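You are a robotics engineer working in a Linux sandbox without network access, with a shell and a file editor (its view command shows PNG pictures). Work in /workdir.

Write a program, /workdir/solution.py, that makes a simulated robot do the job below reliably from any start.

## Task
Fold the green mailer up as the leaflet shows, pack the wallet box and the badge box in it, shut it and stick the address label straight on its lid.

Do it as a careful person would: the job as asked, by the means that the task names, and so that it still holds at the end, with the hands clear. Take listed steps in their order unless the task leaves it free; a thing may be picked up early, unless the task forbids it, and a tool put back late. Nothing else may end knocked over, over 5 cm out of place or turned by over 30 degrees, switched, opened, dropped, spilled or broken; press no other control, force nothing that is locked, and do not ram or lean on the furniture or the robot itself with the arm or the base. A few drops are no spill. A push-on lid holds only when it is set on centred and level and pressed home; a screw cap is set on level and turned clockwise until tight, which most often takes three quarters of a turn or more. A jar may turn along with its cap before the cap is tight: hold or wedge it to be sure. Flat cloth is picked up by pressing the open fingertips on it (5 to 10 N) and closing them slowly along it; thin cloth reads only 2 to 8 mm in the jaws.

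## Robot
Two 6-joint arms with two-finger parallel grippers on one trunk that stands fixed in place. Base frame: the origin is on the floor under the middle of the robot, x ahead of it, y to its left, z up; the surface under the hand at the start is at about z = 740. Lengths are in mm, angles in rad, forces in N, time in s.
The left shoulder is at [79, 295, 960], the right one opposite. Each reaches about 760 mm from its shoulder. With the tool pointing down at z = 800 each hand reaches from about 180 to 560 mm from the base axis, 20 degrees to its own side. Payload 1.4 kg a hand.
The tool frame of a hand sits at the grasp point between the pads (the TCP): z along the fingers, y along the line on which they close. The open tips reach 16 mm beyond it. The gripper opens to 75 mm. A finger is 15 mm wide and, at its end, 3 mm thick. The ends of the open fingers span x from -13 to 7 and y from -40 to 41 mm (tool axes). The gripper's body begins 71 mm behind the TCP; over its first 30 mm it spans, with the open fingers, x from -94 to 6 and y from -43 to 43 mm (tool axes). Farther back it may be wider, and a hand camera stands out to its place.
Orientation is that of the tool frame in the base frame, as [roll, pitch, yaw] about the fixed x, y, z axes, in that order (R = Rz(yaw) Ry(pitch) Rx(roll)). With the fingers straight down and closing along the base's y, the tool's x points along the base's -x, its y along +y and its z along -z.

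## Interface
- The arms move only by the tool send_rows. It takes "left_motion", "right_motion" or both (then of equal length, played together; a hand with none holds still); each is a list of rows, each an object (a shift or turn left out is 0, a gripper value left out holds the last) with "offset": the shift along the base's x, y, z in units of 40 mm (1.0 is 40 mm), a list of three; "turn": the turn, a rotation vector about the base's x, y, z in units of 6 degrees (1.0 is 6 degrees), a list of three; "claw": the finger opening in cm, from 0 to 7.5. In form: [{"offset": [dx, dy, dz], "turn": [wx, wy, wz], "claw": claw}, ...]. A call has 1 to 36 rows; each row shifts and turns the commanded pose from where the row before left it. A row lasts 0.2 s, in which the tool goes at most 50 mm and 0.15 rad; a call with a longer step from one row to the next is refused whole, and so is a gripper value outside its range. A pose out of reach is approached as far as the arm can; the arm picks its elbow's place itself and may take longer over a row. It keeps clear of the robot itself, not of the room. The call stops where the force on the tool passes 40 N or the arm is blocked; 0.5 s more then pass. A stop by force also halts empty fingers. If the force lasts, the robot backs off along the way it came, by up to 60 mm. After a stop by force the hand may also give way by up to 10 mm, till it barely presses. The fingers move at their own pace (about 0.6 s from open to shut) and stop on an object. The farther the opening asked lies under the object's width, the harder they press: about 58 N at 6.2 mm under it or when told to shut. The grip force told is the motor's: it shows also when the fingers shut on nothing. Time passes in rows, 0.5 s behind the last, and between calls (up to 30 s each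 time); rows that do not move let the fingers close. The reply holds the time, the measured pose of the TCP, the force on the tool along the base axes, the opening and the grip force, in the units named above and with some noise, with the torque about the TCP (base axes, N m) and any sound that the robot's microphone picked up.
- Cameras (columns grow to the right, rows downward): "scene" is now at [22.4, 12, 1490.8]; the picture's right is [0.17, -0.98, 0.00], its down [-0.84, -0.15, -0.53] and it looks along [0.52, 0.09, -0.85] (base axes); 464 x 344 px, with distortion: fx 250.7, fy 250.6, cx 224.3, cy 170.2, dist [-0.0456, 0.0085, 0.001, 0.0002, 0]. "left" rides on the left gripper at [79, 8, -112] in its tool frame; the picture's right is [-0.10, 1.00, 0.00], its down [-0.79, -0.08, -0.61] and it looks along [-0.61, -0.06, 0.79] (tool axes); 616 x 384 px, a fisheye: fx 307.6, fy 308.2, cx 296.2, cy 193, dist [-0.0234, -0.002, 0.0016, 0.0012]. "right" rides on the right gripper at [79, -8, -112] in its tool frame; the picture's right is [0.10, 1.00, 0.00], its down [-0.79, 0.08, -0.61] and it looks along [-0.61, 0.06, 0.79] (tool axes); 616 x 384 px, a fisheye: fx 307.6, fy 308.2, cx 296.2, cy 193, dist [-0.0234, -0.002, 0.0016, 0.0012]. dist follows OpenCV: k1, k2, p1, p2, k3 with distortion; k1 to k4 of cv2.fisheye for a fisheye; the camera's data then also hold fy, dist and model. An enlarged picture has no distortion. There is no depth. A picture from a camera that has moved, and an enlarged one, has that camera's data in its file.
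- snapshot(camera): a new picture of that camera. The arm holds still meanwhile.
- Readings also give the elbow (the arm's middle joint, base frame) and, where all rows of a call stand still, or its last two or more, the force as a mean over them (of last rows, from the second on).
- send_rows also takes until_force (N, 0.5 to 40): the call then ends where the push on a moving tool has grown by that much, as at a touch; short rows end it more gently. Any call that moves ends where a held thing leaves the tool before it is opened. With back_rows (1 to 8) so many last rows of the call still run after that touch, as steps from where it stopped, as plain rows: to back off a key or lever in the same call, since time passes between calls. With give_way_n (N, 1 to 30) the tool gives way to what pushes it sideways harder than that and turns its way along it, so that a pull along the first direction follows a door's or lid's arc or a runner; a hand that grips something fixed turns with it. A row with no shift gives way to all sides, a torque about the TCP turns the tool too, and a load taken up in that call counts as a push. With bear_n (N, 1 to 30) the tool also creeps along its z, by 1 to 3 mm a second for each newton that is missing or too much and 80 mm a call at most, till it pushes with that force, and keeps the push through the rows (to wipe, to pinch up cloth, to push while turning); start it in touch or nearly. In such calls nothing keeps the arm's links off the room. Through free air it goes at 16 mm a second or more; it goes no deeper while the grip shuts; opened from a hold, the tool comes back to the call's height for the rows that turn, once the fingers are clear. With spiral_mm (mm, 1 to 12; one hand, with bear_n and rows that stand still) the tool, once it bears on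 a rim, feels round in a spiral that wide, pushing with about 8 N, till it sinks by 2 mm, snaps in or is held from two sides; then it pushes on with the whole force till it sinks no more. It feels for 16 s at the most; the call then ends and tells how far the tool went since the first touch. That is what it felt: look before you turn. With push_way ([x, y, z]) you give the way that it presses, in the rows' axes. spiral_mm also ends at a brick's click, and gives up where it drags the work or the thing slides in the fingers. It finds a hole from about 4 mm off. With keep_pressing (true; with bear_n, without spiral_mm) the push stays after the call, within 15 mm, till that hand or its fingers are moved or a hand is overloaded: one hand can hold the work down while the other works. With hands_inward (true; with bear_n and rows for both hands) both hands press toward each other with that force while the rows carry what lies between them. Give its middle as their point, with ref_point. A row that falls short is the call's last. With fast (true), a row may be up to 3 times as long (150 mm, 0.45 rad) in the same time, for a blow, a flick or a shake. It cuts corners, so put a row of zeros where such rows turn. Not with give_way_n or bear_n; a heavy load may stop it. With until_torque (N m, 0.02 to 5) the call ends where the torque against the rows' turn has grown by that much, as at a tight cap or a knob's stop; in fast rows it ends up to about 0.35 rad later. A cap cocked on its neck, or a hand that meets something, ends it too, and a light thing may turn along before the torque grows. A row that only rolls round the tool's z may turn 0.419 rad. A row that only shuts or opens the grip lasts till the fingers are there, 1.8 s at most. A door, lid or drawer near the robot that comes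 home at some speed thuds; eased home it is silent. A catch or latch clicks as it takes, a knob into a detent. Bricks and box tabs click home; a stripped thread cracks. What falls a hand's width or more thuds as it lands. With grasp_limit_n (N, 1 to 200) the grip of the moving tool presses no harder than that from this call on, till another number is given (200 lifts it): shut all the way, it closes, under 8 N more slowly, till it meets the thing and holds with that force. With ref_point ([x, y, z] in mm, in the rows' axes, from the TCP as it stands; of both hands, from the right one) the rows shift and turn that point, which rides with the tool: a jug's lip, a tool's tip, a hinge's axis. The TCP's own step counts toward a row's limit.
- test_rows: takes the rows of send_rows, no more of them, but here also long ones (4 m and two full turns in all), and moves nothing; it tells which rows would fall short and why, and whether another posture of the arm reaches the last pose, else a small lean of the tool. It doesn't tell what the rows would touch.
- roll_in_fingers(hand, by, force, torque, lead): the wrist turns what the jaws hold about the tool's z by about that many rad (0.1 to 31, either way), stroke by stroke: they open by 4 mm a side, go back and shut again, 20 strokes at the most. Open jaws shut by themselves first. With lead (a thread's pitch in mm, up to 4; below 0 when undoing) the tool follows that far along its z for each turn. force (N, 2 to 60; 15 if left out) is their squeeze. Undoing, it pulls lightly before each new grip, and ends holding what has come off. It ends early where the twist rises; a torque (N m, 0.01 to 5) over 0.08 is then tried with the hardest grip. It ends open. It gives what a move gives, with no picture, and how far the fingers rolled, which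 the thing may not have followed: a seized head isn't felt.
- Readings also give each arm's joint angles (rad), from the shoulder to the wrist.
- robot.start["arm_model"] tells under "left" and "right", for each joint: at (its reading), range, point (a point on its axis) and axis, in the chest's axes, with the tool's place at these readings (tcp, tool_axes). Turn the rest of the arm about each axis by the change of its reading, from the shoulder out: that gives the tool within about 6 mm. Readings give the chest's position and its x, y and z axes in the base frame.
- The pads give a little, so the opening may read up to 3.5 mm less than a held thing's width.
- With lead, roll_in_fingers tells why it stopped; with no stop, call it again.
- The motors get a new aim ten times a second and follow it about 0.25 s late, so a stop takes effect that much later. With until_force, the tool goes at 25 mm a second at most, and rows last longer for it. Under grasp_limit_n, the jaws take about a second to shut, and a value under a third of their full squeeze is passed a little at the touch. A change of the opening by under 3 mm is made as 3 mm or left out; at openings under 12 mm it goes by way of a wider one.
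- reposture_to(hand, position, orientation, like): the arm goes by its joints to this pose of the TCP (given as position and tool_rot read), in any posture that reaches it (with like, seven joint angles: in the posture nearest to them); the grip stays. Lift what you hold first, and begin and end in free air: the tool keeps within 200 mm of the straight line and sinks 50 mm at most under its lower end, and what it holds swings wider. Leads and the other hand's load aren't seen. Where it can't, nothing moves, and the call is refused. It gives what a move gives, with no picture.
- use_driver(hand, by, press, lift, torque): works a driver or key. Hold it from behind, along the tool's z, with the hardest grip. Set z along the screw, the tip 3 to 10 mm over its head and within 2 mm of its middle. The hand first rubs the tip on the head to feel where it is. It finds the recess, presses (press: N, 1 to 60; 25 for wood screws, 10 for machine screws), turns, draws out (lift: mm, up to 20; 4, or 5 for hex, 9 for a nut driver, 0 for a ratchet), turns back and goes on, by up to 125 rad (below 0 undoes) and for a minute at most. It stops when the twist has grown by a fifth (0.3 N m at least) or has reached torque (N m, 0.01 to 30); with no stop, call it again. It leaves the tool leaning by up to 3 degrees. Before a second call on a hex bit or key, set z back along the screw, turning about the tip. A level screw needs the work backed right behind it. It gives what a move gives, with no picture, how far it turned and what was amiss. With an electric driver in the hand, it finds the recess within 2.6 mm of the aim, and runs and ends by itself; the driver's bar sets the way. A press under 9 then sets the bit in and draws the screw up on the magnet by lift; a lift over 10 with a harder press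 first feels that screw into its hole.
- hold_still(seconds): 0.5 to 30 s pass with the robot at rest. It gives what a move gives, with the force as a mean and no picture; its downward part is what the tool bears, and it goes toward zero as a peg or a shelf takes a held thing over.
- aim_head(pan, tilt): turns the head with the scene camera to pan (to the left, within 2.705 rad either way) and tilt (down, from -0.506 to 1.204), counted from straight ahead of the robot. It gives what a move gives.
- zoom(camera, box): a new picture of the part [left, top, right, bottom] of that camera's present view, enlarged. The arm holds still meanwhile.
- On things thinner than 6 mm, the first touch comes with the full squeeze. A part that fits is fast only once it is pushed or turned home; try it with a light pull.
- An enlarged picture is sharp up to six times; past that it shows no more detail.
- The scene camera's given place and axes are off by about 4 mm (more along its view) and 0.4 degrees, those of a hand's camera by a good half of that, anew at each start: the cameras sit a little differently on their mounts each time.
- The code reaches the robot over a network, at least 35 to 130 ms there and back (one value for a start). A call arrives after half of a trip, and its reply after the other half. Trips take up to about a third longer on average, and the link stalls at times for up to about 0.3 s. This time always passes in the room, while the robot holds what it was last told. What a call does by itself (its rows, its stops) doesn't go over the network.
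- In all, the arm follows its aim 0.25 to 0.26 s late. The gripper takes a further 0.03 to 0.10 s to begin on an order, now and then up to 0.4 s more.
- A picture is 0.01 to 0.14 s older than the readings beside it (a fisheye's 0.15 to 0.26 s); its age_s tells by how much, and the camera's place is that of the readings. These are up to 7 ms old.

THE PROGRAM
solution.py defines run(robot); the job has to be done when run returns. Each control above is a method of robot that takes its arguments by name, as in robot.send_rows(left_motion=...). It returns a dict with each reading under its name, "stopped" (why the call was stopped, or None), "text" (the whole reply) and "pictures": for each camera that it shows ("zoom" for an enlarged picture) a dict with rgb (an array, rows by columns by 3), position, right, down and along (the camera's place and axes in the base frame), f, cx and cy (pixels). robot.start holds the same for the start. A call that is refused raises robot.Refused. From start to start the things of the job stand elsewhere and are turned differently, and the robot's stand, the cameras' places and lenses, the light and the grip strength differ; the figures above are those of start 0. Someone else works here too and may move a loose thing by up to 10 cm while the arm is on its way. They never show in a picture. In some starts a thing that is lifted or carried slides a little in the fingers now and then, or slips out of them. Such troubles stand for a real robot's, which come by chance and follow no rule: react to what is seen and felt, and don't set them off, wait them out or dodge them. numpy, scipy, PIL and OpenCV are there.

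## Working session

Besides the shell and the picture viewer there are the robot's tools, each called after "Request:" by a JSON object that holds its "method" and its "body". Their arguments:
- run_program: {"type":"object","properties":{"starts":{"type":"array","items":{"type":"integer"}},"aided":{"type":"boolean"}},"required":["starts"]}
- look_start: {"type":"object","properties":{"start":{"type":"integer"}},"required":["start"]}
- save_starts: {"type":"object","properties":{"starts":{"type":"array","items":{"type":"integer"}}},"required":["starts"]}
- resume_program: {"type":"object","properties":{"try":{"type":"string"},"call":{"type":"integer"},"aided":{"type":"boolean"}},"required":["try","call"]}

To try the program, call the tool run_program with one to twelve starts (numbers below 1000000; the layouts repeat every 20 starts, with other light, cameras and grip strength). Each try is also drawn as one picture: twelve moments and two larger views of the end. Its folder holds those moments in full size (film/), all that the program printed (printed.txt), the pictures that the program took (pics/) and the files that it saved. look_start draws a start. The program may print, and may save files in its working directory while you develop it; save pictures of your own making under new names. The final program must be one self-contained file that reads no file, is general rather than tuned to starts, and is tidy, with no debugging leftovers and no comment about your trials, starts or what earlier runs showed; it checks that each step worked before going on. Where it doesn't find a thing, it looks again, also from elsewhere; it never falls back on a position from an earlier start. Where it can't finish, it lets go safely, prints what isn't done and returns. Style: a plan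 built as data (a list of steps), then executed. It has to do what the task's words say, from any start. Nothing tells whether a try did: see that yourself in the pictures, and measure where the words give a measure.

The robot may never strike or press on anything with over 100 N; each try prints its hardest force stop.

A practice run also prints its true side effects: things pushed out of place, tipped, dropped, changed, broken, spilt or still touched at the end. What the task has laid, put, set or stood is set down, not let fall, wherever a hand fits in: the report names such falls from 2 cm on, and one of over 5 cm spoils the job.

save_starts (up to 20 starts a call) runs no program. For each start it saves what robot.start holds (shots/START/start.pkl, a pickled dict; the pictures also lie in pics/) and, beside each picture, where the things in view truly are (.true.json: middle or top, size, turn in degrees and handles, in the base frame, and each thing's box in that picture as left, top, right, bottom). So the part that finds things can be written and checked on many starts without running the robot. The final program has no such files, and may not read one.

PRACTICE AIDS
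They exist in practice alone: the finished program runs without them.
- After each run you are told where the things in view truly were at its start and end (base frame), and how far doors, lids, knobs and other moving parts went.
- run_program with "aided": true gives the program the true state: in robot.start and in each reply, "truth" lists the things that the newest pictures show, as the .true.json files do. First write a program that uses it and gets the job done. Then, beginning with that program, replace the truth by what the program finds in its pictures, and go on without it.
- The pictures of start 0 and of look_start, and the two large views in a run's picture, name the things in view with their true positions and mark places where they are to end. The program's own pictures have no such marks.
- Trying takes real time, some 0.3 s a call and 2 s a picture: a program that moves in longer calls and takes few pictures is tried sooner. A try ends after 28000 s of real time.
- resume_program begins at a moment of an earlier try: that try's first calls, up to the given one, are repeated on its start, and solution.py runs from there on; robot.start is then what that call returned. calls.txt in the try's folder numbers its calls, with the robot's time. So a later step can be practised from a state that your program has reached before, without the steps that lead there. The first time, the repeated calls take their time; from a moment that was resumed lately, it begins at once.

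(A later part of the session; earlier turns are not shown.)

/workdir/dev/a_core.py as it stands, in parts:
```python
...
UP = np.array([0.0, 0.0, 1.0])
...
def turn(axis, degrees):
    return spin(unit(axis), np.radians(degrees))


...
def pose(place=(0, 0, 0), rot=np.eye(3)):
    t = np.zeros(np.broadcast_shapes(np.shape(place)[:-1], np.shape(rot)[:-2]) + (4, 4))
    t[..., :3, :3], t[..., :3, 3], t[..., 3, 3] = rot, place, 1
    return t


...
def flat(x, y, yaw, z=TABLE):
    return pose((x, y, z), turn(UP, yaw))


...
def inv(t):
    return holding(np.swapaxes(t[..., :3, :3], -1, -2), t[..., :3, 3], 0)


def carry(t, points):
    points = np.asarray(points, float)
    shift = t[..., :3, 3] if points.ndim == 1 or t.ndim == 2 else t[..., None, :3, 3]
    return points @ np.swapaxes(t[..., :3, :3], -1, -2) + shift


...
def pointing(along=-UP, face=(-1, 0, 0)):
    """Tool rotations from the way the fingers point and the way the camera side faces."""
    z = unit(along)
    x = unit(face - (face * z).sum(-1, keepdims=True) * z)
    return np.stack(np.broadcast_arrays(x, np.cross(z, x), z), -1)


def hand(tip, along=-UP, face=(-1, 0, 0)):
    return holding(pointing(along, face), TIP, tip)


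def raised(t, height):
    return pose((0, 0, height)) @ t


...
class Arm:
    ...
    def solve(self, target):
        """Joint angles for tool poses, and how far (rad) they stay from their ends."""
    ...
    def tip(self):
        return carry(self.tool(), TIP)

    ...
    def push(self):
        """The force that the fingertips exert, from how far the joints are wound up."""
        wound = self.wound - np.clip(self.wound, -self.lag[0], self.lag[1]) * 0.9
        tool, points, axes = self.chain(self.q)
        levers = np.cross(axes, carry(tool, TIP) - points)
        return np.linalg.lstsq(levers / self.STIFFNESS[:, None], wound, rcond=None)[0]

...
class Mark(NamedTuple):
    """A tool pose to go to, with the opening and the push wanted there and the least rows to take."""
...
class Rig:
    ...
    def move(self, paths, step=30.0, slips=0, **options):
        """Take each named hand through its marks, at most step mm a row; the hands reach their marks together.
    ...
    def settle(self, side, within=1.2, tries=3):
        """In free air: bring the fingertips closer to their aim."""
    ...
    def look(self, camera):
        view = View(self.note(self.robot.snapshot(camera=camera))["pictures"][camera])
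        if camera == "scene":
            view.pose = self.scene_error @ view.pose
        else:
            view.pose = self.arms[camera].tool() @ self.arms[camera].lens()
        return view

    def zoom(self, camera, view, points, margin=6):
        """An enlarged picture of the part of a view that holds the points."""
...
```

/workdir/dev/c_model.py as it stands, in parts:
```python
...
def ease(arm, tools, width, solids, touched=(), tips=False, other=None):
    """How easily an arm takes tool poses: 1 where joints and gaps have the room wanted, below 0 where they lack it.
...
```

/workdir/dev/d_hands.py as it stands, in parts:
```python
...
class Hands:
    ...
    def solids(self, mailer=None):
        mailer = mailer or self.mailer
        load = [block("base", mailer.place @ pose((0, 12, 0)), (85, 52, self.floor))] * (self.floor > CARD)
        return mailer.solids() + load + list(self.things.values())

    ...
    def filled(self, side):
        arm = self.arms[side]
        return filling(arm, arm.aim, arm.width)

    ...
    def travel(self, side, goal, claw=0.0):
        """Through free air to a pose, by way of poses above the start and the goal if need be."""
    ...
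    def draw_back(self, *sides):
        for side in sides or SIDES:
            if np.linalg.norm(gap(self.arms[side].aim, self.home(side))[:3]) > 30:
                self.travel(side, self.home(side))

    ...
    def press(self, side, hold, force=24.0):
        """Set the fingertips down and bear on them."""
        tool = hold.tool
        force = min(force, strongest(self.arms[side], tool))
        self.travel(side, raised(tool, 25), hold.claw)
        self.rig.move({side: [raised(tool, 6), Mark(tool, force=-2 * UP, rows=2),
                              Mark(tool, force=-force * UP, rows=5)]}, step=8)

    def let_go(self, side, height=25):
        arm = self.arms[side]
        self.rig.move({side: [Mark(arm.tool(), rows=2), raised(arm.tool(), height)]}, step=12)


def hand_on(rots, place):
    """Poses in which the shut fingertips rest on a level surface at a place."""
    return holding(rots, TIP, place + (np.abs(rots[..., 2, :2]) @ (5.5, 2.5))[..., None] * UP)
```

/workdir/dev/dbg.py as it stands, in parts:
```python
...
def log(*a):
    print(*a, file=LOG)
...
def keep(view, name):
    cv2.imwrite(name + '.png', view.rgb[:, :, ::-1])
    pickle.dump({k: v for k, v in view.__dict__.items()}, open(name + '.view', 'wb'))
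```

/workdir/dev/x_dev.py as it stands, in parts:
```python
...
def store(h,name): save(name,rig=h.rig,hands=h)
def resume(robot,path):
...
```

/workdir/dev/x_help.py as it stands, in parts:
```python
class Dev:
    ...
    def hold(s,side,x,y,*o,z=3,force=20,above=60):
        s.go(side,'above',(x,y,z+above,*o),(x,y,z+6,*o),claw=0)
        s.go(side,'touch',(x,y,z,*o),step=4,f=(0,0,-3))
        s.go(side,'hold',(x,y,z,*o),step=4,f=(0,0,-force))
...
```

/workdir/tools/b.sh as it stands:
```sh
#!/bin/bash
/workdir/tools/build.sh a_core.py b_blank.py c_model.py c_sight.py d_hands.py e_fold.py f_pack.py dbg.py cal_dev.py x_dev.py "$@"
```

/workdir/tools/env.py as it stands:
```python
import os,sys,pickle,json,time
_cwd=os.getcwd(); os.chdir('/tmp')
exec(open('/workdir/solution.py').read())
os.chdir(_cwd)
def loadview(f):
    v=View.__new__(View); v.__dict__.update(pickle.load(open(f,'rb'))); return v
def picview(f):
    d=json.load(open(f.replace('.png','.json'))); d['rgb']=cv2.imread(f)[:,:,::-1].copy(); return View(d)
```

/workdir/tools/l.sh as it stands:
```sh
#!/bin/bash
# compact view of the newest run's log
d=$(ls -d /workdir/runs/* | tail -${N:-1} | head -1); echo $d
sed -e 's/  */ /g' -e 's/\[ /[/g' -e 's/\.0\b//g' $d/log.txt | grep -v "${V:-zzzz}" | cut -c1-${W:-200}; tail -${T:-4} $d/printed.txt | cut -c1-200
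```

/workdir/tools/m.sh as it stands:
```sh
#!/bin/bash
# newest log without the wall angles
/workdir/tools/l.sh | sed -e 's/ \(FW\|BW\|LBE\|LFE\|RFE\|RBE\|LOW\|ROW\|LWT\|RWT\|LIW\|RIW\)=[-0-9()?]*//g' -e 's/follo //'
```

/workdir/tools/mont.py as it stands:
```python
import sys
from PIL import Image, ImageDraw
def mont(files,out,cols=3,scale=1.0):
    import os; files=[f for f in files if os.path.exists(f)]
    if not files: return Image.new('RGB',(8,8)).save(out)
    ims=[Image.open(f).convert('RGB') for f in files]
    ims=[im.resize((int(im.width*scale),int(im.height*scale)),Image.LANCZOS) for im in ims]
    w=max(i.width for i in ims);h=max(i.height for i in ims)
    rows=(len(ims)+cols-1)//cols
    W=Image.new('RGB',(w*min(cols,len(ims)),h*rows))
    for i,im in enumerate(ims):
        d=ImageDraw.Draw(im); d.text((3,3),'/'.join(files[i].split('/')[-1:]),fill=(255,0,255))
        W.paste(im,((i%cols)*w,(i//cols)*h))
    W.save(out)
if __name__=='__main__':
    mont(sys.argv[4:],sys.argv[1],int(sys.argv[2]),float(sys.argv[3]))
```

View /tmp/m.png

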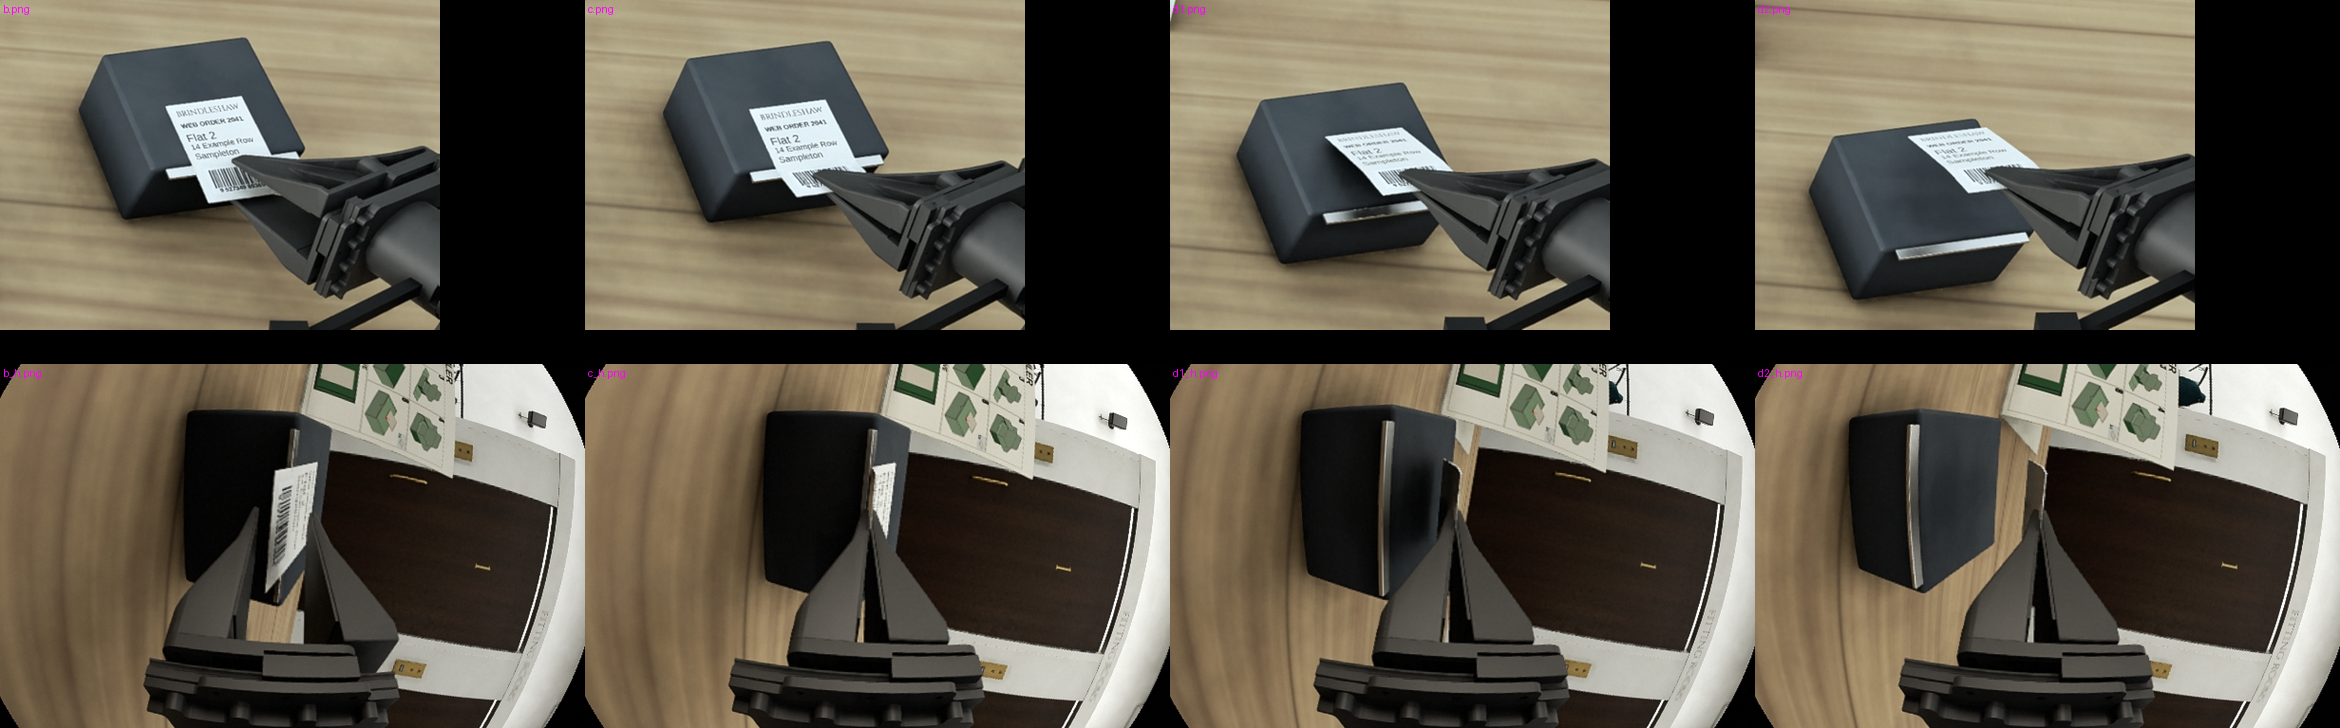

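```bash
cd /workdir; cat > dev/e37.py <<'EOF'
def lab(h,tag,side='right'):
    rig=h.rig; a=rig.arms[side]; m=h.mailer
    z=rig.zoom('scene',rig.scene,carry(m.place,[(-70,-70,30),(100,60,90),(-70,60,90),(100,-70,30)])); keep(z,tag)
    t=rig.robot.truth['address label']; M=rig.robot.truth['green mailer']; F=inv(flat(*M['centre'][:2],M['yaw']))
    log(tag,carry(F,t['centre']),t['yaw']-M['yaw'],t['tilt'],t['foot_top_z'],'tip',carry(inv(m.place),a.tip()),'push',a.push(),a.width,M['centre'],M['yaw'])
def run(robot):
    h=resume(robot,'083_start14/held'); rig=h.rig; m=h.mailer; arm=rig.arms['right']
    G=m.place@pose((15,0,60.5))
    f=turn(UP,15)@(0,1,0); own=[hand((0,0,0),f,s*np.cross(f,UP)) for s in (1,-1)][1]
    def at(hh,p=20,back=0): return G@pose((0,-28.5-back+ (71-np.sqrt(71**2-min(hh,30)**2)),hh),turn((1,0,0),-p))@own
    log(arm.solve(at(5))[1],ease(arm,np.array([at(5),at(40)]),0,h.solids(),tips=True))
    h.travel('right',at(70),0); rig.move({'right':[at(38)]},step=8); rig.settle('right',1.2,3); lab(h,'a')
    rig.move({'right':[at(22),at(13)]},step=4); lab(h,'b')
    rig.move({'right':[at(5)]},step=4); lab(h,'c'); keep(rig.look('right'),'c_h')
    rot=m.place[:3,:3]@turn((0,1,0),-25)@pointing(face=(1,0,0)); hold=hand_on(rot,carry(G,(0,15,1)))
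    log(ease(rig.arms['left'],hold[None],30,h.solids(),tips=True,other=h.filled('right')))
    h.press('left',Mark(hold,30),8); lab(h,'d')
    rig.move({'right':[Mark(at(5)@pose((0,0,0)),8,rows=3)]},slips=1); rig.move({'right':[raised(at(5),4)]}); lab(h,'e'); keep(rig.look('right'),'e_h')
    rig.move({'right':[raised(at(5,back=12),4)]},step=4); lab(h,'f'); keep(rig.look('right'),'f_h')
    rig.move({'right':[raised(at(5,back=40),4)]},step=4); lab(h,'g'); keep(rig.look('right'),'g_h')
    h.let_go('left'); h.draw_back('left'); lab(h,'h'); keep(rig.look('right'),'h_h')
    store(h,'laid')
EOF
tools/b.sh e37.py
```

```text
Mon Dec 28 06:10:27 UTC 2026
```

Request:
{"method": "resume_program", "body": {"try": "083_start14", "call": 500, "aided": true}}

```text
start 14: the program crashed; ended at 1391 s after 6 calls; force stops 0; side effects: order label is still touched; picture: runs/084_start14/film.png
truly, at the start (base frame, mm): green mailer middle [406.0, 57.0, 741.0], turned -88.0 degrees; wallet box middle [450.0, 349.0, 749.0], turned -94.0 degrees; green mailer inside top [410.0, 58.0, 743.0], turned -88.0 degrees; badge box middle [563.0, 351.0, 748.0], turned -160.0 degrees; address label middle [511.0, -311.0, 815.0], turned -75.0 degrees; green mailer right front ear middle [331.0, -48.0, 741.0], turned to -0.0 degrees (shut 90.0, open 0.0); green mailer front wall middle [326.0, 54.0, 741.0], turned to 0.0 degrees (shut 90.0, open 0.0); green mailer right outer wall middle [410.0, -56.0, 741.0], turned to -0.0 degrees (shut 90.0, open 0.0); green mailer right wall top middle [412.0, -88.0, 741.0], turned to -0.0 degrees (shut 90.0, open 0.0); green mailer right inner wall middle [413.0, -120.0, 741.0], turned to -0.0 degrees (shut 90.0, open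 0.0); green mailer right back ear middle [490.0, -42.0, 741.0], turned to 0.0 degrees (shut 90.0, open 0.0); green mailer left front ear middle [323.0, 157.0, 741.0], turned to -0.0 degrees (shut 90.0, open 0.0); green mailer back wall middle [487.0, 60.0, 741.0], turned to -0.0 degrees (shut 90.0, open 0.0); green mailer left outer wall middle [402.0, 170.0, 741.0], turned to -0.0 degrees (shut 90.0, open 0.0); green mailer left wall top middle [401.0, 203.0, 741.0], turned to -0.0 degrees (shut 90.0, open 0.0); green mailer right lid wing middle [570.0, -30.0, 741.0], turned to 0.0 degrees (shut 90.0, open 0.0)
truly, at the end (base frame, mm): green mailer middle [435.0, 33.0, 741.0], turned -96.0 degrees; address label middle [432.0, 11.0, 825.0], turned -97.0 degrees; green mailer lid middle [436.0, 33.0, 798.0], turned to 91.3 degrees (shut 90.0, open 0.0); green mailer tuck flap middle [387.0, 39.0, 770.0], turned to 88.2 degrees (shut 90.0, open 0.0); green mailer front wall middle [384.0, 39.0, 771.0], turned to 89.3 degrees (shut 90.0, open 0.0); green mailer right wall top middle [426.0, -47.0, 801.0], turned to 80.5 degrees (shut 90.0, open 0.0); green mailer right lid wing middle [428.0, -39.0, 777.0], turned to 89.0 degrees (shut 90.0, open 0.0); green mailer right inner wall middle [427.0, -43.0, 773.0], turned to 98.7 degrees (shut 90.0, open 0.0); green mailer right outer wall middle [426.0, -50.0, 771.0], turned to 89.6 degrees (shut 90.0, open 0.0); green mailer back wall middle [486.0, 28.0, 771.0], turned to 91.2 degrees (shut 90.0, open 0.0); green mailer left wall top middle [444.0, 113.0, 800.0], turned to 94.2 degrees (shut 90.0, open 0.0); green mailer left lid wing middle [444.0, 105.0, 777.0], turned to 89.0 degrees (shut 90.0, open 0.0); green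 mailer left front ear middle [415.0, 116.0, 770.0], turned to 89.4 degrees (shut 90.0, open 0.0); green mailer left inner wall middle [444.0, 109.0, 771.0], turned to 85.1 degrees (shut 90.0, open 0.0); green mailer left outer wall middle [444.0, 116.0, 771.0], turned to 89.6 degrees (shut 90.0, open 0.0); label feeder middle [550.0, -301.0, 777.0], turned -75.0 degrees
truly, parts that move: green mailer right front ear turns from 90 (shut) to 0 (open) degrees: -0 at the start, -0 to -0 on the way, -0 at the end; green mailer front wall turns from 90 (shut) to 0 (open) degrees: 0 at the start, 0 to 89.3 on the way, 89.3 at the end; green mailer right outer wall turns from 90 (shut) to 0 (open) degrees: -0 at the start, -0 to 89.6 on the way, 89.6 at the end; green mailer right wall top turns from 90 (shut) to 0 (open) degrees: -0 at the start, -0 to 80.5 on the way, 80.5 at the end; green mailer right inner wall turns from 90 (shut) to 0 (open) degrees: -0 at the start, -0 to 98.7 on the way, 98.7 at the end; green mailer right back ear turns from 90 (shut) to 0 (open) degrees: 0 at the start, 0 to 0 on the way, 0 at the end; green mailer left front ear turns from 90 (shut) to 0 (open) degrees: -0 at the start, -0 to 89.4 on the way, 89.4 at the end; green mailer back wall turns from 90 (shut) to 0 (open) degrees: -0 at the start, -0 to 91.2 on the way, 91.2 at the end
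Traceback (most recent call last):
  File "solution.py", line 1828, in run
    h.travel('right',at(70),0); rig.move({'right':[at(38)]},step=8); rig.settle('right',1.2,3); lab(h,'a')
                                                                                                ~~~^^^^^^^
  File "solution.py", line 1820, in lab
    t=rig.robot.truth['address label']; M=rig.robot.truth['green mailer']; F=inv(flat(*M['centre'][:2],M['yaw']))
                                          ~~~~~~~~~~~~~~~^^^^^^^^^^^^^^^^
KeyError: 'green mailer'
```

```bash
cd /workdir; tools/m.sh | grep -v ' run r'; d=runs/084_start14; python3 tools/mont.py /tmp/m.png 4 0.8 $d/a.png $d/c.png $d/f.png $d/h.png $d/c_h.png $d/e_h.png $d/f_h.png $d/h_h.png
```

```text
/workdir/runs/084_start14
0.08215577407401264 [0.3 0.5]
503 settl r 15,-20,96 m0,-2,3 f2,-3,1 w0 
504 settl r 15,-24,92 m0,2,6 f2,-3,1 w0 
505 settl r 20,-22,96 m-5,0,3 f0,0,0 w0 
  File "solution.py", line 1820, in lab
    t=rig.robot.truth['address label']; M=rig.robot.truth['green mailer']; F=inv(flat(*M['centre'][:2],M['yaw']))
                                          ~~~~~~~~~~~~~~~^^^^^^^^^^^^^^^^
KeyError: 'green mailer'
```

View /tmp/m.png

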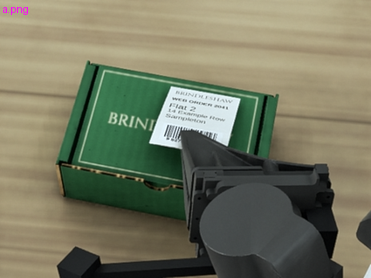

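```bash
cd /workdir; sed -i "s/M=rig.robot.truth\['green mailer'\];/M=rig.robot.truth.get('green mailer',dict(centre=[435,33],yaw=-96));/" dev/e37.py; tools/b.sh e37.py
```

```text
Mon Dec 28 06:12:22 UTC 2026
```

Request:
{"method": "resume_program", "body": {"try": "083_start14", "call": 500, "aided": true}}

```text
start 14: the program crashed; ended at 1411 s after 22 calls; force stops 0; side effects: order label is still touched; picture: runs/085_start14/film.png
truly, at the start (base frame, mm): green mailer middle [406.0, 57.0, 741.0], turned -88.0 degrees; wallet box middle [450.0, 349.0, 749.0], turned -94.0 degrees; green mailer inside top [410.0, 58.0, 743.0], turned -88.0 degrees; badge box middle [563.0, 351.0, 748.0], turned -160.0 degrees; address label middle [511.0, -311.0, 815.0], turned -75.0 degrees; green mailer right front ear middle [331.0, -48.0, 741.0], turned to -0.0 degrees (shut 90.0, open 0.0); green mailer front wall middle [326.0, 54.0, 741.0], turned to 0.0 degrees (shut 90.0, open 0.0); green mailer right outer wall middle [410.0, -56.0, 741.0], turned to -0.0 degrees (shut 90.0, open 0.0); green mailer right wall top middle [412.0, -88.0, 741.0], turned to -0.0 degrees (shut 90.0, open 0.0); green mailer right inner wall middle [413.0, -120.0, 741.0], turned to -0.0 degrees (shut 90.0, open 0.0); green mailer right back ear middle [490.0, -42.0, 741.0], turned to 0.0 degrees (shut 90.0, open 0.0); green mailer left front ear middle [323.0, 157.0, 741.0], turned to -0.0 degrees (shut 90.0, open 0.0); green mailer back wall middle [487.0, 60.0, 741.0], turned to -0.0 degrees (shut 90.0, open 0.0); green mailer left outer wall middle [402.0, 170.0, 741.0], turned to -0.0 degrees (shut 90.0, open 0.0); green mailer left wall top middle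 [401.0, 203.0, 741.0], turned to -0.0 degrees (shut 90.0, open 0.0); green mailer right lid wing middle [570.0, -30.0, 741.0], turned to 0.0 degrees (shut 90.0, open 0.0)
truly, at the end (base frame, mm): green mailer middle [435.0, 33.0, 741.0], turned -96.0 degrees; address label middle [429.0, 20.0, 802.0], turned -96.0 degrees; green mailer lid middle [436.0, 33.0, 798.0], turned to 91.5 degrees (shut 90.0, open 0.0); green mailer front wall middle [384.0, 39.0, 771.0], turned to 89.3 degrees (shut 90.0, open 0.0); green mailer tuck flap middle [387.0, 38.0, 770.0], turned to 88.1 degrees (shut 90.0, open 0.0); green mailer back wall middle [486.0, 27.0, 771.0], turned to 91.1 degrees (shut 90.0, open 0.0); green mailer right wall top middle [426.0, -47.0, 801.0], turned to 80.5 degrees (shut 90.0, open 0.0); green mailer right lid wing middle [428.0, -39.0, 777.0], turned to 89.0 degrees (shut 90.0, open 0.0); green mailer right inner wall middle [427.0, -43.0, 773.0], turned to 98.7 degrees (shut 90.0, open 0.0); green mailer right outer wall middle [426.0, -50.0, 771.0], turned to 89.6 degrees (shut 90.0, open 0.0); green mailer left wall top middle [444.0, 113.0, 800.0], turned to 94.2 degrees (shut 90.0, open 0.0); green mailer left lid wing middle [445.0, 105.0, 777.0], turned to 89.0 degrees (shut 90.0, open 0.0); green mailer left inner wall middle [444.0, 109.0, 771.0], turned to 85.1 degrees (shut 90.0, open 0.0); green mailer left outer wall middle [445.0, 116.0, 771.0], turned to 89.6 degrees (shut 90.0, open 0.0); green mailer left front ear middle [415.0, 116.0, 770.0], turned to 89.4 degrees (shut 90.0, open 0.0); label feeder middle [550.0, -301.0, 777.0], turned -75.0 degrees
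truly, parts that move: green mailer right front ear turns from 90 (shut) to 0 (open) degrees: -0 at the start, -0 to -0 on the way, -0 at the end; green mailer front wall turns from 90 (shut) to 0 (open) degrees: 0 at the start, 0 to 89.3 on the way, 89.3 at the end; green mailer right outer wall turns from 90 (shut) to 0 (open) degrees: -0 at the start, -0 to 89.6 on the way, 89.6 at the end; green mailer right wall top turns from 90 (shut) to 0 (open) degrees: -0 at the start, -0 to 80.5 on the way, 80.5 at the end; green mailer right inner wall turns from 90 (shut) to 0 (open) degrees: -0 at the start, -0 to 98.7 on the way, 98.7 at the end; green mailer right back ear turns from 90 (shut) to 0 (open) degrees: 0 at the start, 0 to 0 on the way, 0 at the end; green mailer left front ear turns from 90 (shut) to 0 (open) degrees: -0 at the start, -0 to 89.4 on the way, 89.4 at the end; green mailer back wall turns from 90 (shut) to 0 (open) degrees: -0 at the start, -0 to 91.2 on the way, 91.1 at the end
Traceback (most recent call last):
  File "solution.py", line 1836, in run
    rig.move({'right':[raised(at(5,back=40),4)]},step=4); lab(h,'g'); keep(rig.look('right'),'g_h')
    ~~~~~~~~^^^^^^^^^^^^^^^^^^^^^^^^^^^^^^^^^^^^^^^^^^^^
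  File "solution.py", line 1757, in _logged
    try: _move(rig,g,step,**o)
         ~~~~~^^^^^^^^^^^^^^^^
  File "solution.py", line 383, in move
    raise Trouble("a move went " + short[0])
sol.Trouble: a move went out of reach, approached as far as the arm can: row 8 (row 8: the arm would meet the robot's body; short by 4.0 mm and 0.0 rad)
```

```bash
cd /workdir; tools/m.sh | grep -v ' run r'; d=runs/085_start14; python3 tools/mont.py /tmp/m.png 4 0.8 $d/b.png $d/c.png $d/f.png $d/h.png $d/c_h.png $d/e_h.png $d/f_h.png $d/h_h.png
```

```text
/workdir/runs/085_start14
0.08215577407401264 [0.3 0.5]
503 settl r 15,-21,97 m0,-1,2 f2,-2,1 w0 
504 settl r 15,-23,95 m0,1,3 f2,-2,1 w0 
505 settl r 16,-24,97 m-1,2,2 f1,-1,0 w0 
a [19.4 -3. 84. ] -1 26 [805, 843] tip [16.1 -24.1 96.6] push [-1.6 -0.9 0.5] 0.3 [435, 33] -96
b [13.3 -2.6 73. ] -1 15 [801, 825] tip [12.6 -27.5 78.1] push [-1.4 -1. 0.6] 0.3 [435, 33] -96
c [13.5 -3.6 69. ] -1 9 [801, 817] tip [11.8 -28.8 69.9] push [-1. -0.7 0.4] 0.3 [435, 33] -96
[0.9]
d [13.6 -4.6 68. ] 0 9 [800, 816] tip [12. -29.1 68. ] push [-1.2 -0.8 0.6] 0.3 [435, 33, 741] -96
e [13.6 -4.6 64. ] 0 3 [799, 809] tip [15.9 -30.7 67.1] push [-0.8 -0.4 -0.1] 8.6 [435, 33, 741] -96
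f [13.6 -4.6 62. ] 0 3 [799, 806] tip [16.6 -41.2 67.1] push [-2.5 -1.4 0.9] 8.6 [435, 33, 741] -96
 ! 522 ["right hand out of reach, approached as far as the arm can: row 8 (row 8: the arm would meet the robot's body; short by 4 mm and 0 rad)"]
         ~~~~~^^^^^^^^^^^^^^^^
  File "solution.py", line 383, in move
    raise Trouble("a move went " + short[0])
sol.Trouble: a move went out of reach, approached as far as the arm can: row 8 (row 8: the arm would meet the robot's body; short by 4.0 mm and 0.0 rad)
```

View /tmp/m.png

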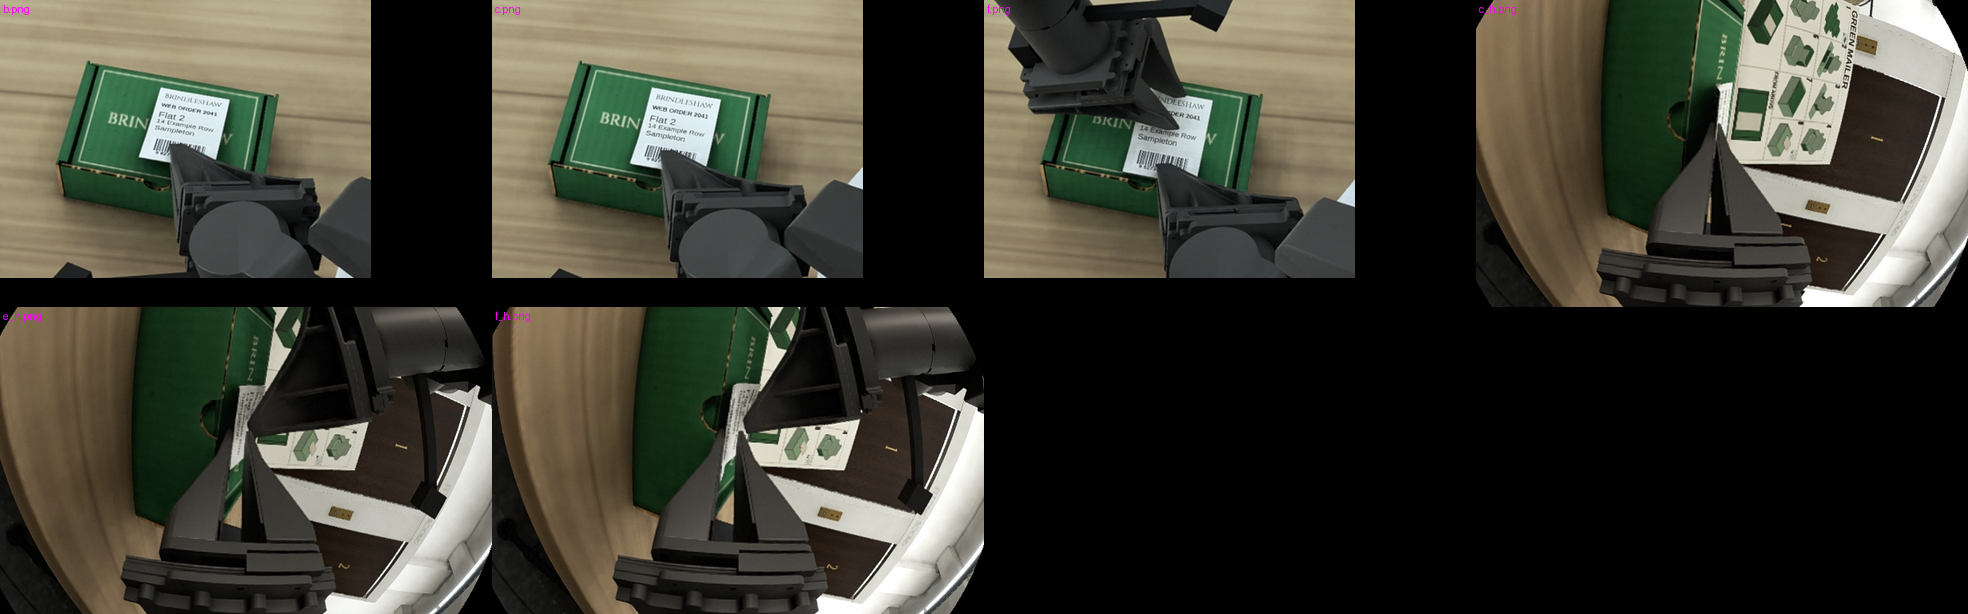

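```bash
cd /workdir
cat dev/b_blank.py; cat tools/tint.py
```

```text
# ---------------------------------------------------------------- the flat blank

# The mailer's frame lies on the table under the middle of its base: x to the right, y toward the lid.
HALF_OUTLINE = [(10.5, -110.3), (80.3, -110.3), (80.3, -108.5), (102.5, -107), (127.3, -92.7), (127.3, -58),
                (124, -54.5), (124, -52.7), (143, -52.7), (143, -48.7), (206, -45.7), (206, 45.7), (143, 48.7),
                (143, 52.7), (124, 52.7), (124, 54.5), (127.3, 58), (127.3, 92.7), (102.5, 106.7), (80.3, 108.3),
                (80.3, 110.3), (72.5, 113), (85, 116), (97, 124), (110, 138), (121.7, 155), (121.7, 185.3),
                (72.5, 202.7), (72.5, 210), (67.5, 210), (67.5, 242), (66, 249.7), (61.6, 256.1), (55.2, 260.5),
                (47.5, 262)]
OUTLINE = np.array(HALF_OUTLINE + [(-x, y) for x, y in HALF_OUTLINE[::-1]] + [(-7.4, -102.9), (0, -99.8), (7.4, -102.9)])
CARD = 3.0


def rim(outline, step=4.0, z=CARD):
    """Points along an anticlockwise outline, and the outward direction at each."""
    points, outward = [], []
    for a, b in zip(outline, np.roll(outline, -1, 0)):
        length = np.linalg.norm(b - a)
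        if length > 6:
            for t in np.linspace(2, length - 2, int(length / step)) / length:
                points.append([*(a + t * (b - a)), z])
                outward.append([(b - a)[1] / length, (a - b)[0] / length, 0])
    return np.array(points), np.array(outward)


def card_and_table(view):
    """Soft masks of green card and of bare table."""
    image = view.colours()
    green = np.nan_to_num(greenness(image), nan=0.03)
    masks = green > 0.05, (green < 0.015) & (np.nan_to_num(image.sum(-1)) > 150)
    return [cv2.GaussianBlur(m.astype(np.float32), (0, 0), 1.5) for m in masks]


def spot_blank(view):
    """The rough pose of the flat blank, by sliding and turning its shape over the green on the table."""
    cell = 4.0
    xs, ys = np.arange(-100, 1000, cell), np.arange(-750, 750, cell)
    green = greenness(view.from_above(pose((0, 0, TABLE)), xs, ys))
    votes = np.where(green > 0.05, 1.0, np.where(green < 0.0, -0.7, 0.0)).astype(np.float32)
    best = (0.0, None)
    for yaw in range(-180, 180, 3):
        shape = np.zeros((151, 151), np.uint8)
        corners = OUTLINE @ flat(0, 0, yaw)[:2, :2].T / cell + 75
        cv2.fillPoly(shape, [np.round(corners).astype(np.int32)], 1)
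        stamp = shape - 0.7 * (cv2.dilate(shape, np.ones((7, 7))) - shape)
        _, score, _, (col, row) = cv2.minMaxLoc(cv2.matchTemplate(votes, stamp.astype(np.float32), cv2.TM_CCORR))
        if score / shape.sum() > best[0]:
            best = (score / shape.sum(), flat(xs[col + 75], ys[row + 75], yaw))
    return best[1] if best[0] > 0.55 else None


def across(view, camera, points, outward):
    """Where rim points fall in a picture, and the outward direction across the rim there."""
    at = view.project(points, camera)
    along = view.project(points + np.cross((0, 0, 1), outward), camera) - at
    normal = np.column_stack([along[:, 1], -along[:, 0]]) / (np.linalg.norm(along, axis=1)[:, None] + 1e-9)
    return at, normal * np.sign(((view.project(points + outward, camera) - at) * normal).sum(1))[:, None]


def sight_blank(view, blank, slop):
    """The camera's pose in the flat blank's frame and its covariance, from the blank's outline.

    slop is how far (degrees) the camera may point from where the view has it."""
    points, outward = rim(OUTLINE)
    card, table = card_and_table(view)
    image = view.colours()
    shade = np.ascontiguousarray(image[..., 1] - image[..., 0])
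    guess = inv(blank) @ view.pose

    def agreement(camera):
        inner = sample(card, view.project((points - 5 * outward)[None, ::3], camera))
        return np.nansum(inner * sample(table, view.project((points + 5 * outward)[None, ::3], camera)))

    turns = np.radians(np.arange(-slop, slop + 0.1, 1.0))
    camera = max((guess @ pose(rot=from_vector((a, b, c))) for a in turns for b in turns for c in turns[::2]),
                 key=agreement)
    trust = np.diag([0.003] * 3 + [100] * 3)
    for reach in (14, 10, 7, 5, 3, 3, 3):
        at, normal = across(view, camera, points, outward)
        offsets = np.arange(-reach - 3, reach + 3.01, 0.25)
        lines = at[:, None] + offsets[None, :, None] * normal[:, None]
        profile = sample(shade, lines)
        fall = np.nan_to_num(profile[:, 8:-16] - profile[:, 16:-8])
        fall *= (sample(card, lines)[:, :-24] > 0.6) & (sample(table, lines)[:, 24:] > 0.6)
        peak = fall.argmax(1)
        found = (fall.max(1) > 6) & (peak > 0) & (peak < fall.shape[1] - 1)
        seen = offsets[12:-12][peak]
        probes = np.diag([0.1] * 3 + [0.0005] * 3)
        jac = np.column_stack([((view.project(points, nudged(camera, d)) - at) * normal).sum(1) / d.max()
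                               for d in probes])
        step = np.zeros(6)
        for _ in range(8):
            weights = found / (1 + ((seen - jac @ step) / (reach / 5)) ** 2)
            information = jac.T @ (jac * weights[:, None]) + trust
            step = np.linalg.solve(information, jac.T @ (weights * seen) - trust @ gap(guess, camera))
        camera = nudged(camera, step)
    agreeing = found & (np.abs(seen - jac @ step) < 1.2)
    if agreeing.sum() < 70 or agreeing.sum() < 0.7 * found.sum():
        return None
    return camera, np.linalg.inv(information) * 1.5


def level(t):
    """The pose on the table that is nearest to t."""
    return flat(t[0, 3], t[1, 3], yaw_of(t))


class Calibration:
    """Finds the arms' joint errors, the cameras' mounts and the blank's pose from sightings of the blank."""

    WOBBLE = np.radians([0.1, 0.1, 0.05, 0.18, 0.13, 0.18])

    def __init__(self, rig, blank):
        self.rig, self.blank, self.sightings = rig, blank, []
        self.first_seen = np.r_[blank[:2, 3], yaw_of(blank), TABLE]

    def add(self, side, view):
        arm = self.rig.arms[side]
        first = sum(s[0] is arm for s in self.sightings) < 2
        sighting = sight_blank(view, self.blank, 8 if first else 3)
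        if sighting is not None:
            self.sightings.append((arm, arm.q.copy(), arm.slack.copy(), *sighting))
            self.solve()
        return sighting is not None

    def solve(self):
        arms = list(self.rig.arms.values())
        size = len(Arm.USUAL)
        usual = np.r_[Arm.USUAL, Arm.USUAL, self.first_seen]
        spread = np.r_[Arm.SPREAD, Arm.SPREAD, 4, 4, 0.3, 0.2]
        x = usual.copy()

        def camera(x, arm, q, slack):
            errors = x[size * arms.index(arm):][:size]
            return inv(flat(*x[-4:])) @ arm.true_tool(q, slack, errors) @ arm.lens(errors)

        for _ in range(3):
            information, pull = np.diag(spread ** -2.0), (usual - x) / spread**2
            for arm, q, slack, seen, covariance in self.sightings:
                now, jac = camera(x, arm, q, slack), np.zeros((6, len(x)))
                own = size * arms.index(arm)
                for i in [*range(own, own + size), -4, -3, -2, -1]:
                    probe = np.eye(len(x))[i] * spread[i] * 0.01
                    jac[:, i] = gap(now, camera(x + probe, arm, q, slack)) / probe[i]
                wobble = jac[:, own:own + 6] * self.WOBBLE
                weight = np.linalg.inv(covariance + wobble @ wobble.T + np.diag([0.2] * 3 + [1e-6] * 3))
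                information += jac.T @ weight @ jac
                pull += jac.T @ weight @ gap(now, seen)
            x += np.linalg.solve(information, pull)
        self.blank = flat(*x[-4:])
        for i, arm in enumerate(arms):
            arm.errors = x[size * i:][:size]
            arm.restart()
exec(open('/workdir/tools/env.py').read())
from mont import mont
fs=[]
for i,f in enumerate(sys.argv[3:]):
    v=picview(f) if f.endswith('png') else loadview(f); t=Tints(v)
    im=sum(m[...,None]*np.array(c) for m,c in ((t.green,(0,160,0)),(t.yellow,(0,255,255)),(t.dark,(200,0,0)),(t.white,(255,255,255)),(t.wood,(60,90,130))))
    cv2.imwrite(f'/tmp/t{i}.png',im.clip(0,255).astype(np.uint8)); fs.append(f'/tmp/t{i}.png')
mont(fs,'/tmp/m.png',int(sys.argv[1]),float(sys.argv[2]))
```

```bash
cd /workdir; python3 tools/mont.py /tmp/m.png 5 0.85 $(for i in $(seq 0 19); do ls shots/$i/pics/*scene.png; done)
```

```text
(no output)
```

View /tmp/m.png

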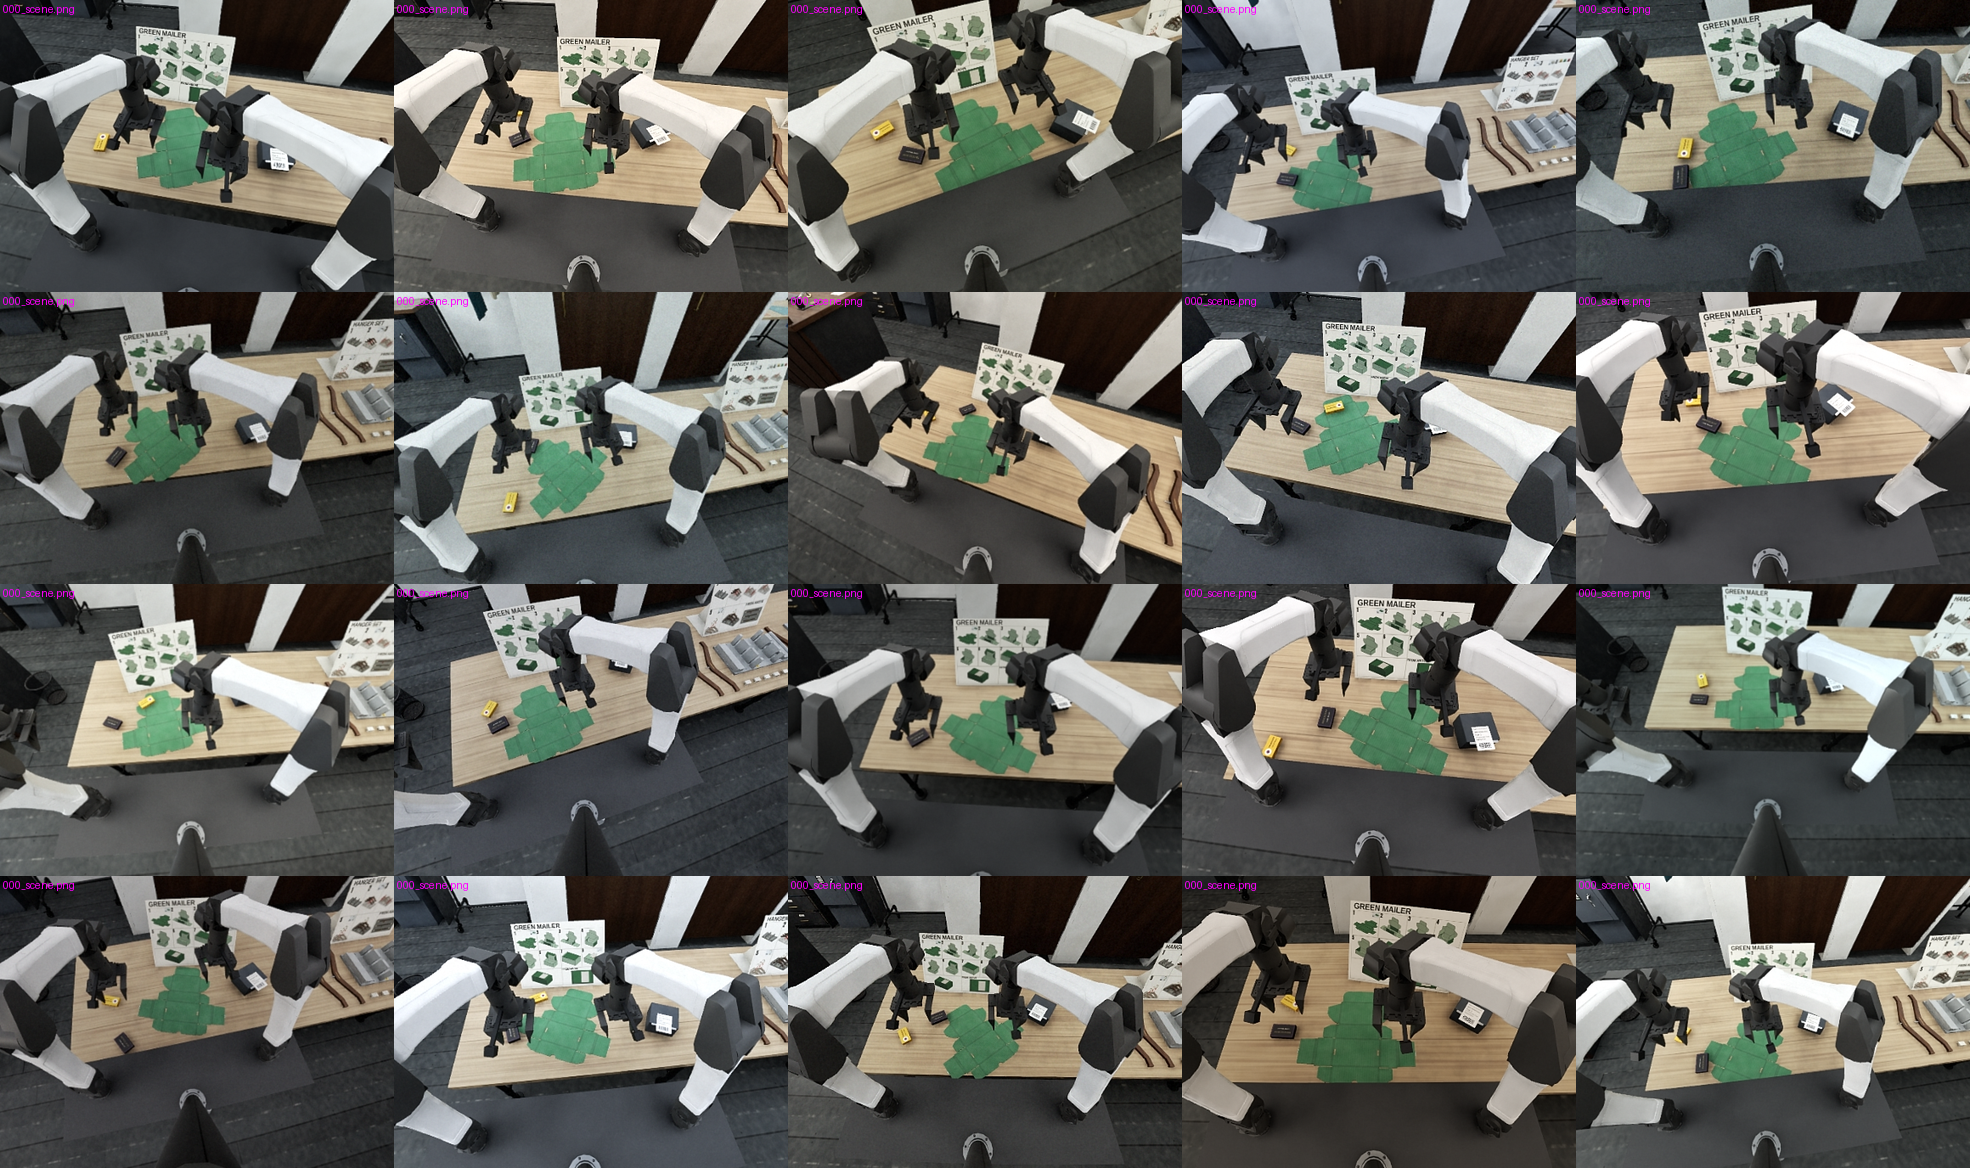

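```bash
cd /workdir; ls runs | grep -v start14; for d in $(ls -d runs/* | grep -v start14); do echo $d $(ls $d/pics | grep -c png); done; cat shots/3/pics/*scene.json; python3 tools/dry.py '
for n in range(20):
    st=pickle.load(open(f"/workdir/shots/{n}/start.pkl","rb")); p=st["pictures"]["scene"]
    print(n,np.round(p["position"]),round(p["f"]),p["rgb"].shape,np.round(st["left_position"]),np.round(st["right_position"]),st["chest position"])
'
```

```text
002_start1
005_start18
runs/002_start1 3
runs/005_start18 47
{"position": [22.1, -11.1, 1490.3], "right": [-0.1613, -0.9869, 0.0], "down": [-0.8412, 0.1375, -0.523], "along": [0.5161, -0.0844, -0.8524], "f": 195.4, "cx": 224.3, "cy": 170.2, "fy": 195.4, "dist": [-0.0456, 0.0085, 0.001, 0.0002, 0], "model": "radial", "age_s": 0.025}0 [  22.   12. 1491.] 251 (344, 464, 3) [336. 212. 955.] [265. -41. 957.] [0.2, 0.0, 959.9]
1 [  19.    6. 1487.] 230 (344, 464, 3) [300. 257. 976.] [273. -33. 956.] [0.1, 0.1, 960.0]
2 [  10.  -20. 1482.] 255 (344, 464, 3) [276.   2. 958.] [ 295. -261.  955.] [-0.0, -0.1, 960.1]
3 [  22.  -11. 1490.] 195 (344, 464, 3) [324. 281. 981.] [272.   3. 957.] [-0.1, -0.2, 960.0]
4 [  14.   -4. 1482.] 243 (344, 464, 3) [332. 299. 955.] [323. -83. 957.] [0.1, 0.0, 960.2]
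5 [  16.   -8. 1484.] 205 (344, 464, 3) [348. 187. 956.] [274. -34. 980.] [0.2, 0.1, 959.9]
6 [  28.  -12. 1498.] 203 (344, 464, 3) [354. 175. 957.] [ 313. -115.  988.] [0.0, -0.1, 959.9]
7 [  18.   24. 1490.] 199 (344, 464, 3) [273. 369. 955.] [274.  20. 956.] [0.0, -0.1, 960.1]
8 [  23.   14. 1492.] 256 (344, 464, 3) [314. 352. 981.] [271. -15. 957.] [0.0, -0.1, 960.0]
9 [  16.   -4. 1483.] 255 (344, 464, 3) [352. 182. 956.] [255. -91. 997.] [0.1, 0.1, 960.0]
10 [  18.   -5. 1486.] 194 (344, 464, 3) [ 229.  497. 1020.] [267. -65. 978.] [0.0, -0.1, 960.0]
11 [   8.  -17. 1479.] 202 (344, 464, 3) [237. 496. 954.] [317. -91. 956.] [0.1, 0.0, 960.2]
12 [  24.    4. 1492.] 243 (344, 464, 3) [343. 205. 956.] [ 319. -108.  983.] [0.0, 0.0, 960.1]
13 [  14.    6. 1482.] 250 (344, 464, 3) [358. 165. 956.] [ 303. -129.  957.] [-0.1, -0.0, 960.1]
14 [  10.    1. 1479.] 200 (344, 464, 3) [226. 501. 979.] [270. -58. 956.] [-0.1, 0.0, 960.0]
15 [   9.  -12. 1479.] 198 (344, 464, 3) [345. 198. 956.] [ 354. -174.  956.] [0.1, -0.1, 960.0]
16 [  24.   -7. 1492.] 229 (344, 464, 3) [295. 163. 993.] [ 307. -134.  956.] [0.1, 0.1, 960.0]
17 [  23.    1. 1490.] 198 (344, 464, 3) [326. 215. 999.] [321. -90. 957.] [-0.1, -0.0, 959.8]
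18 [  20.    0. 1487.] 261 (344, 464, 3) [324. 229. 989.] [268. -58. 956.] [-0.0, -0.1, 960.1]
19 [  23.   -8. 1490.] 195 (344, 464, 3) [284. 276. 980.] [274. -27. 956.] [0.1, 0.0, 960.1]
```

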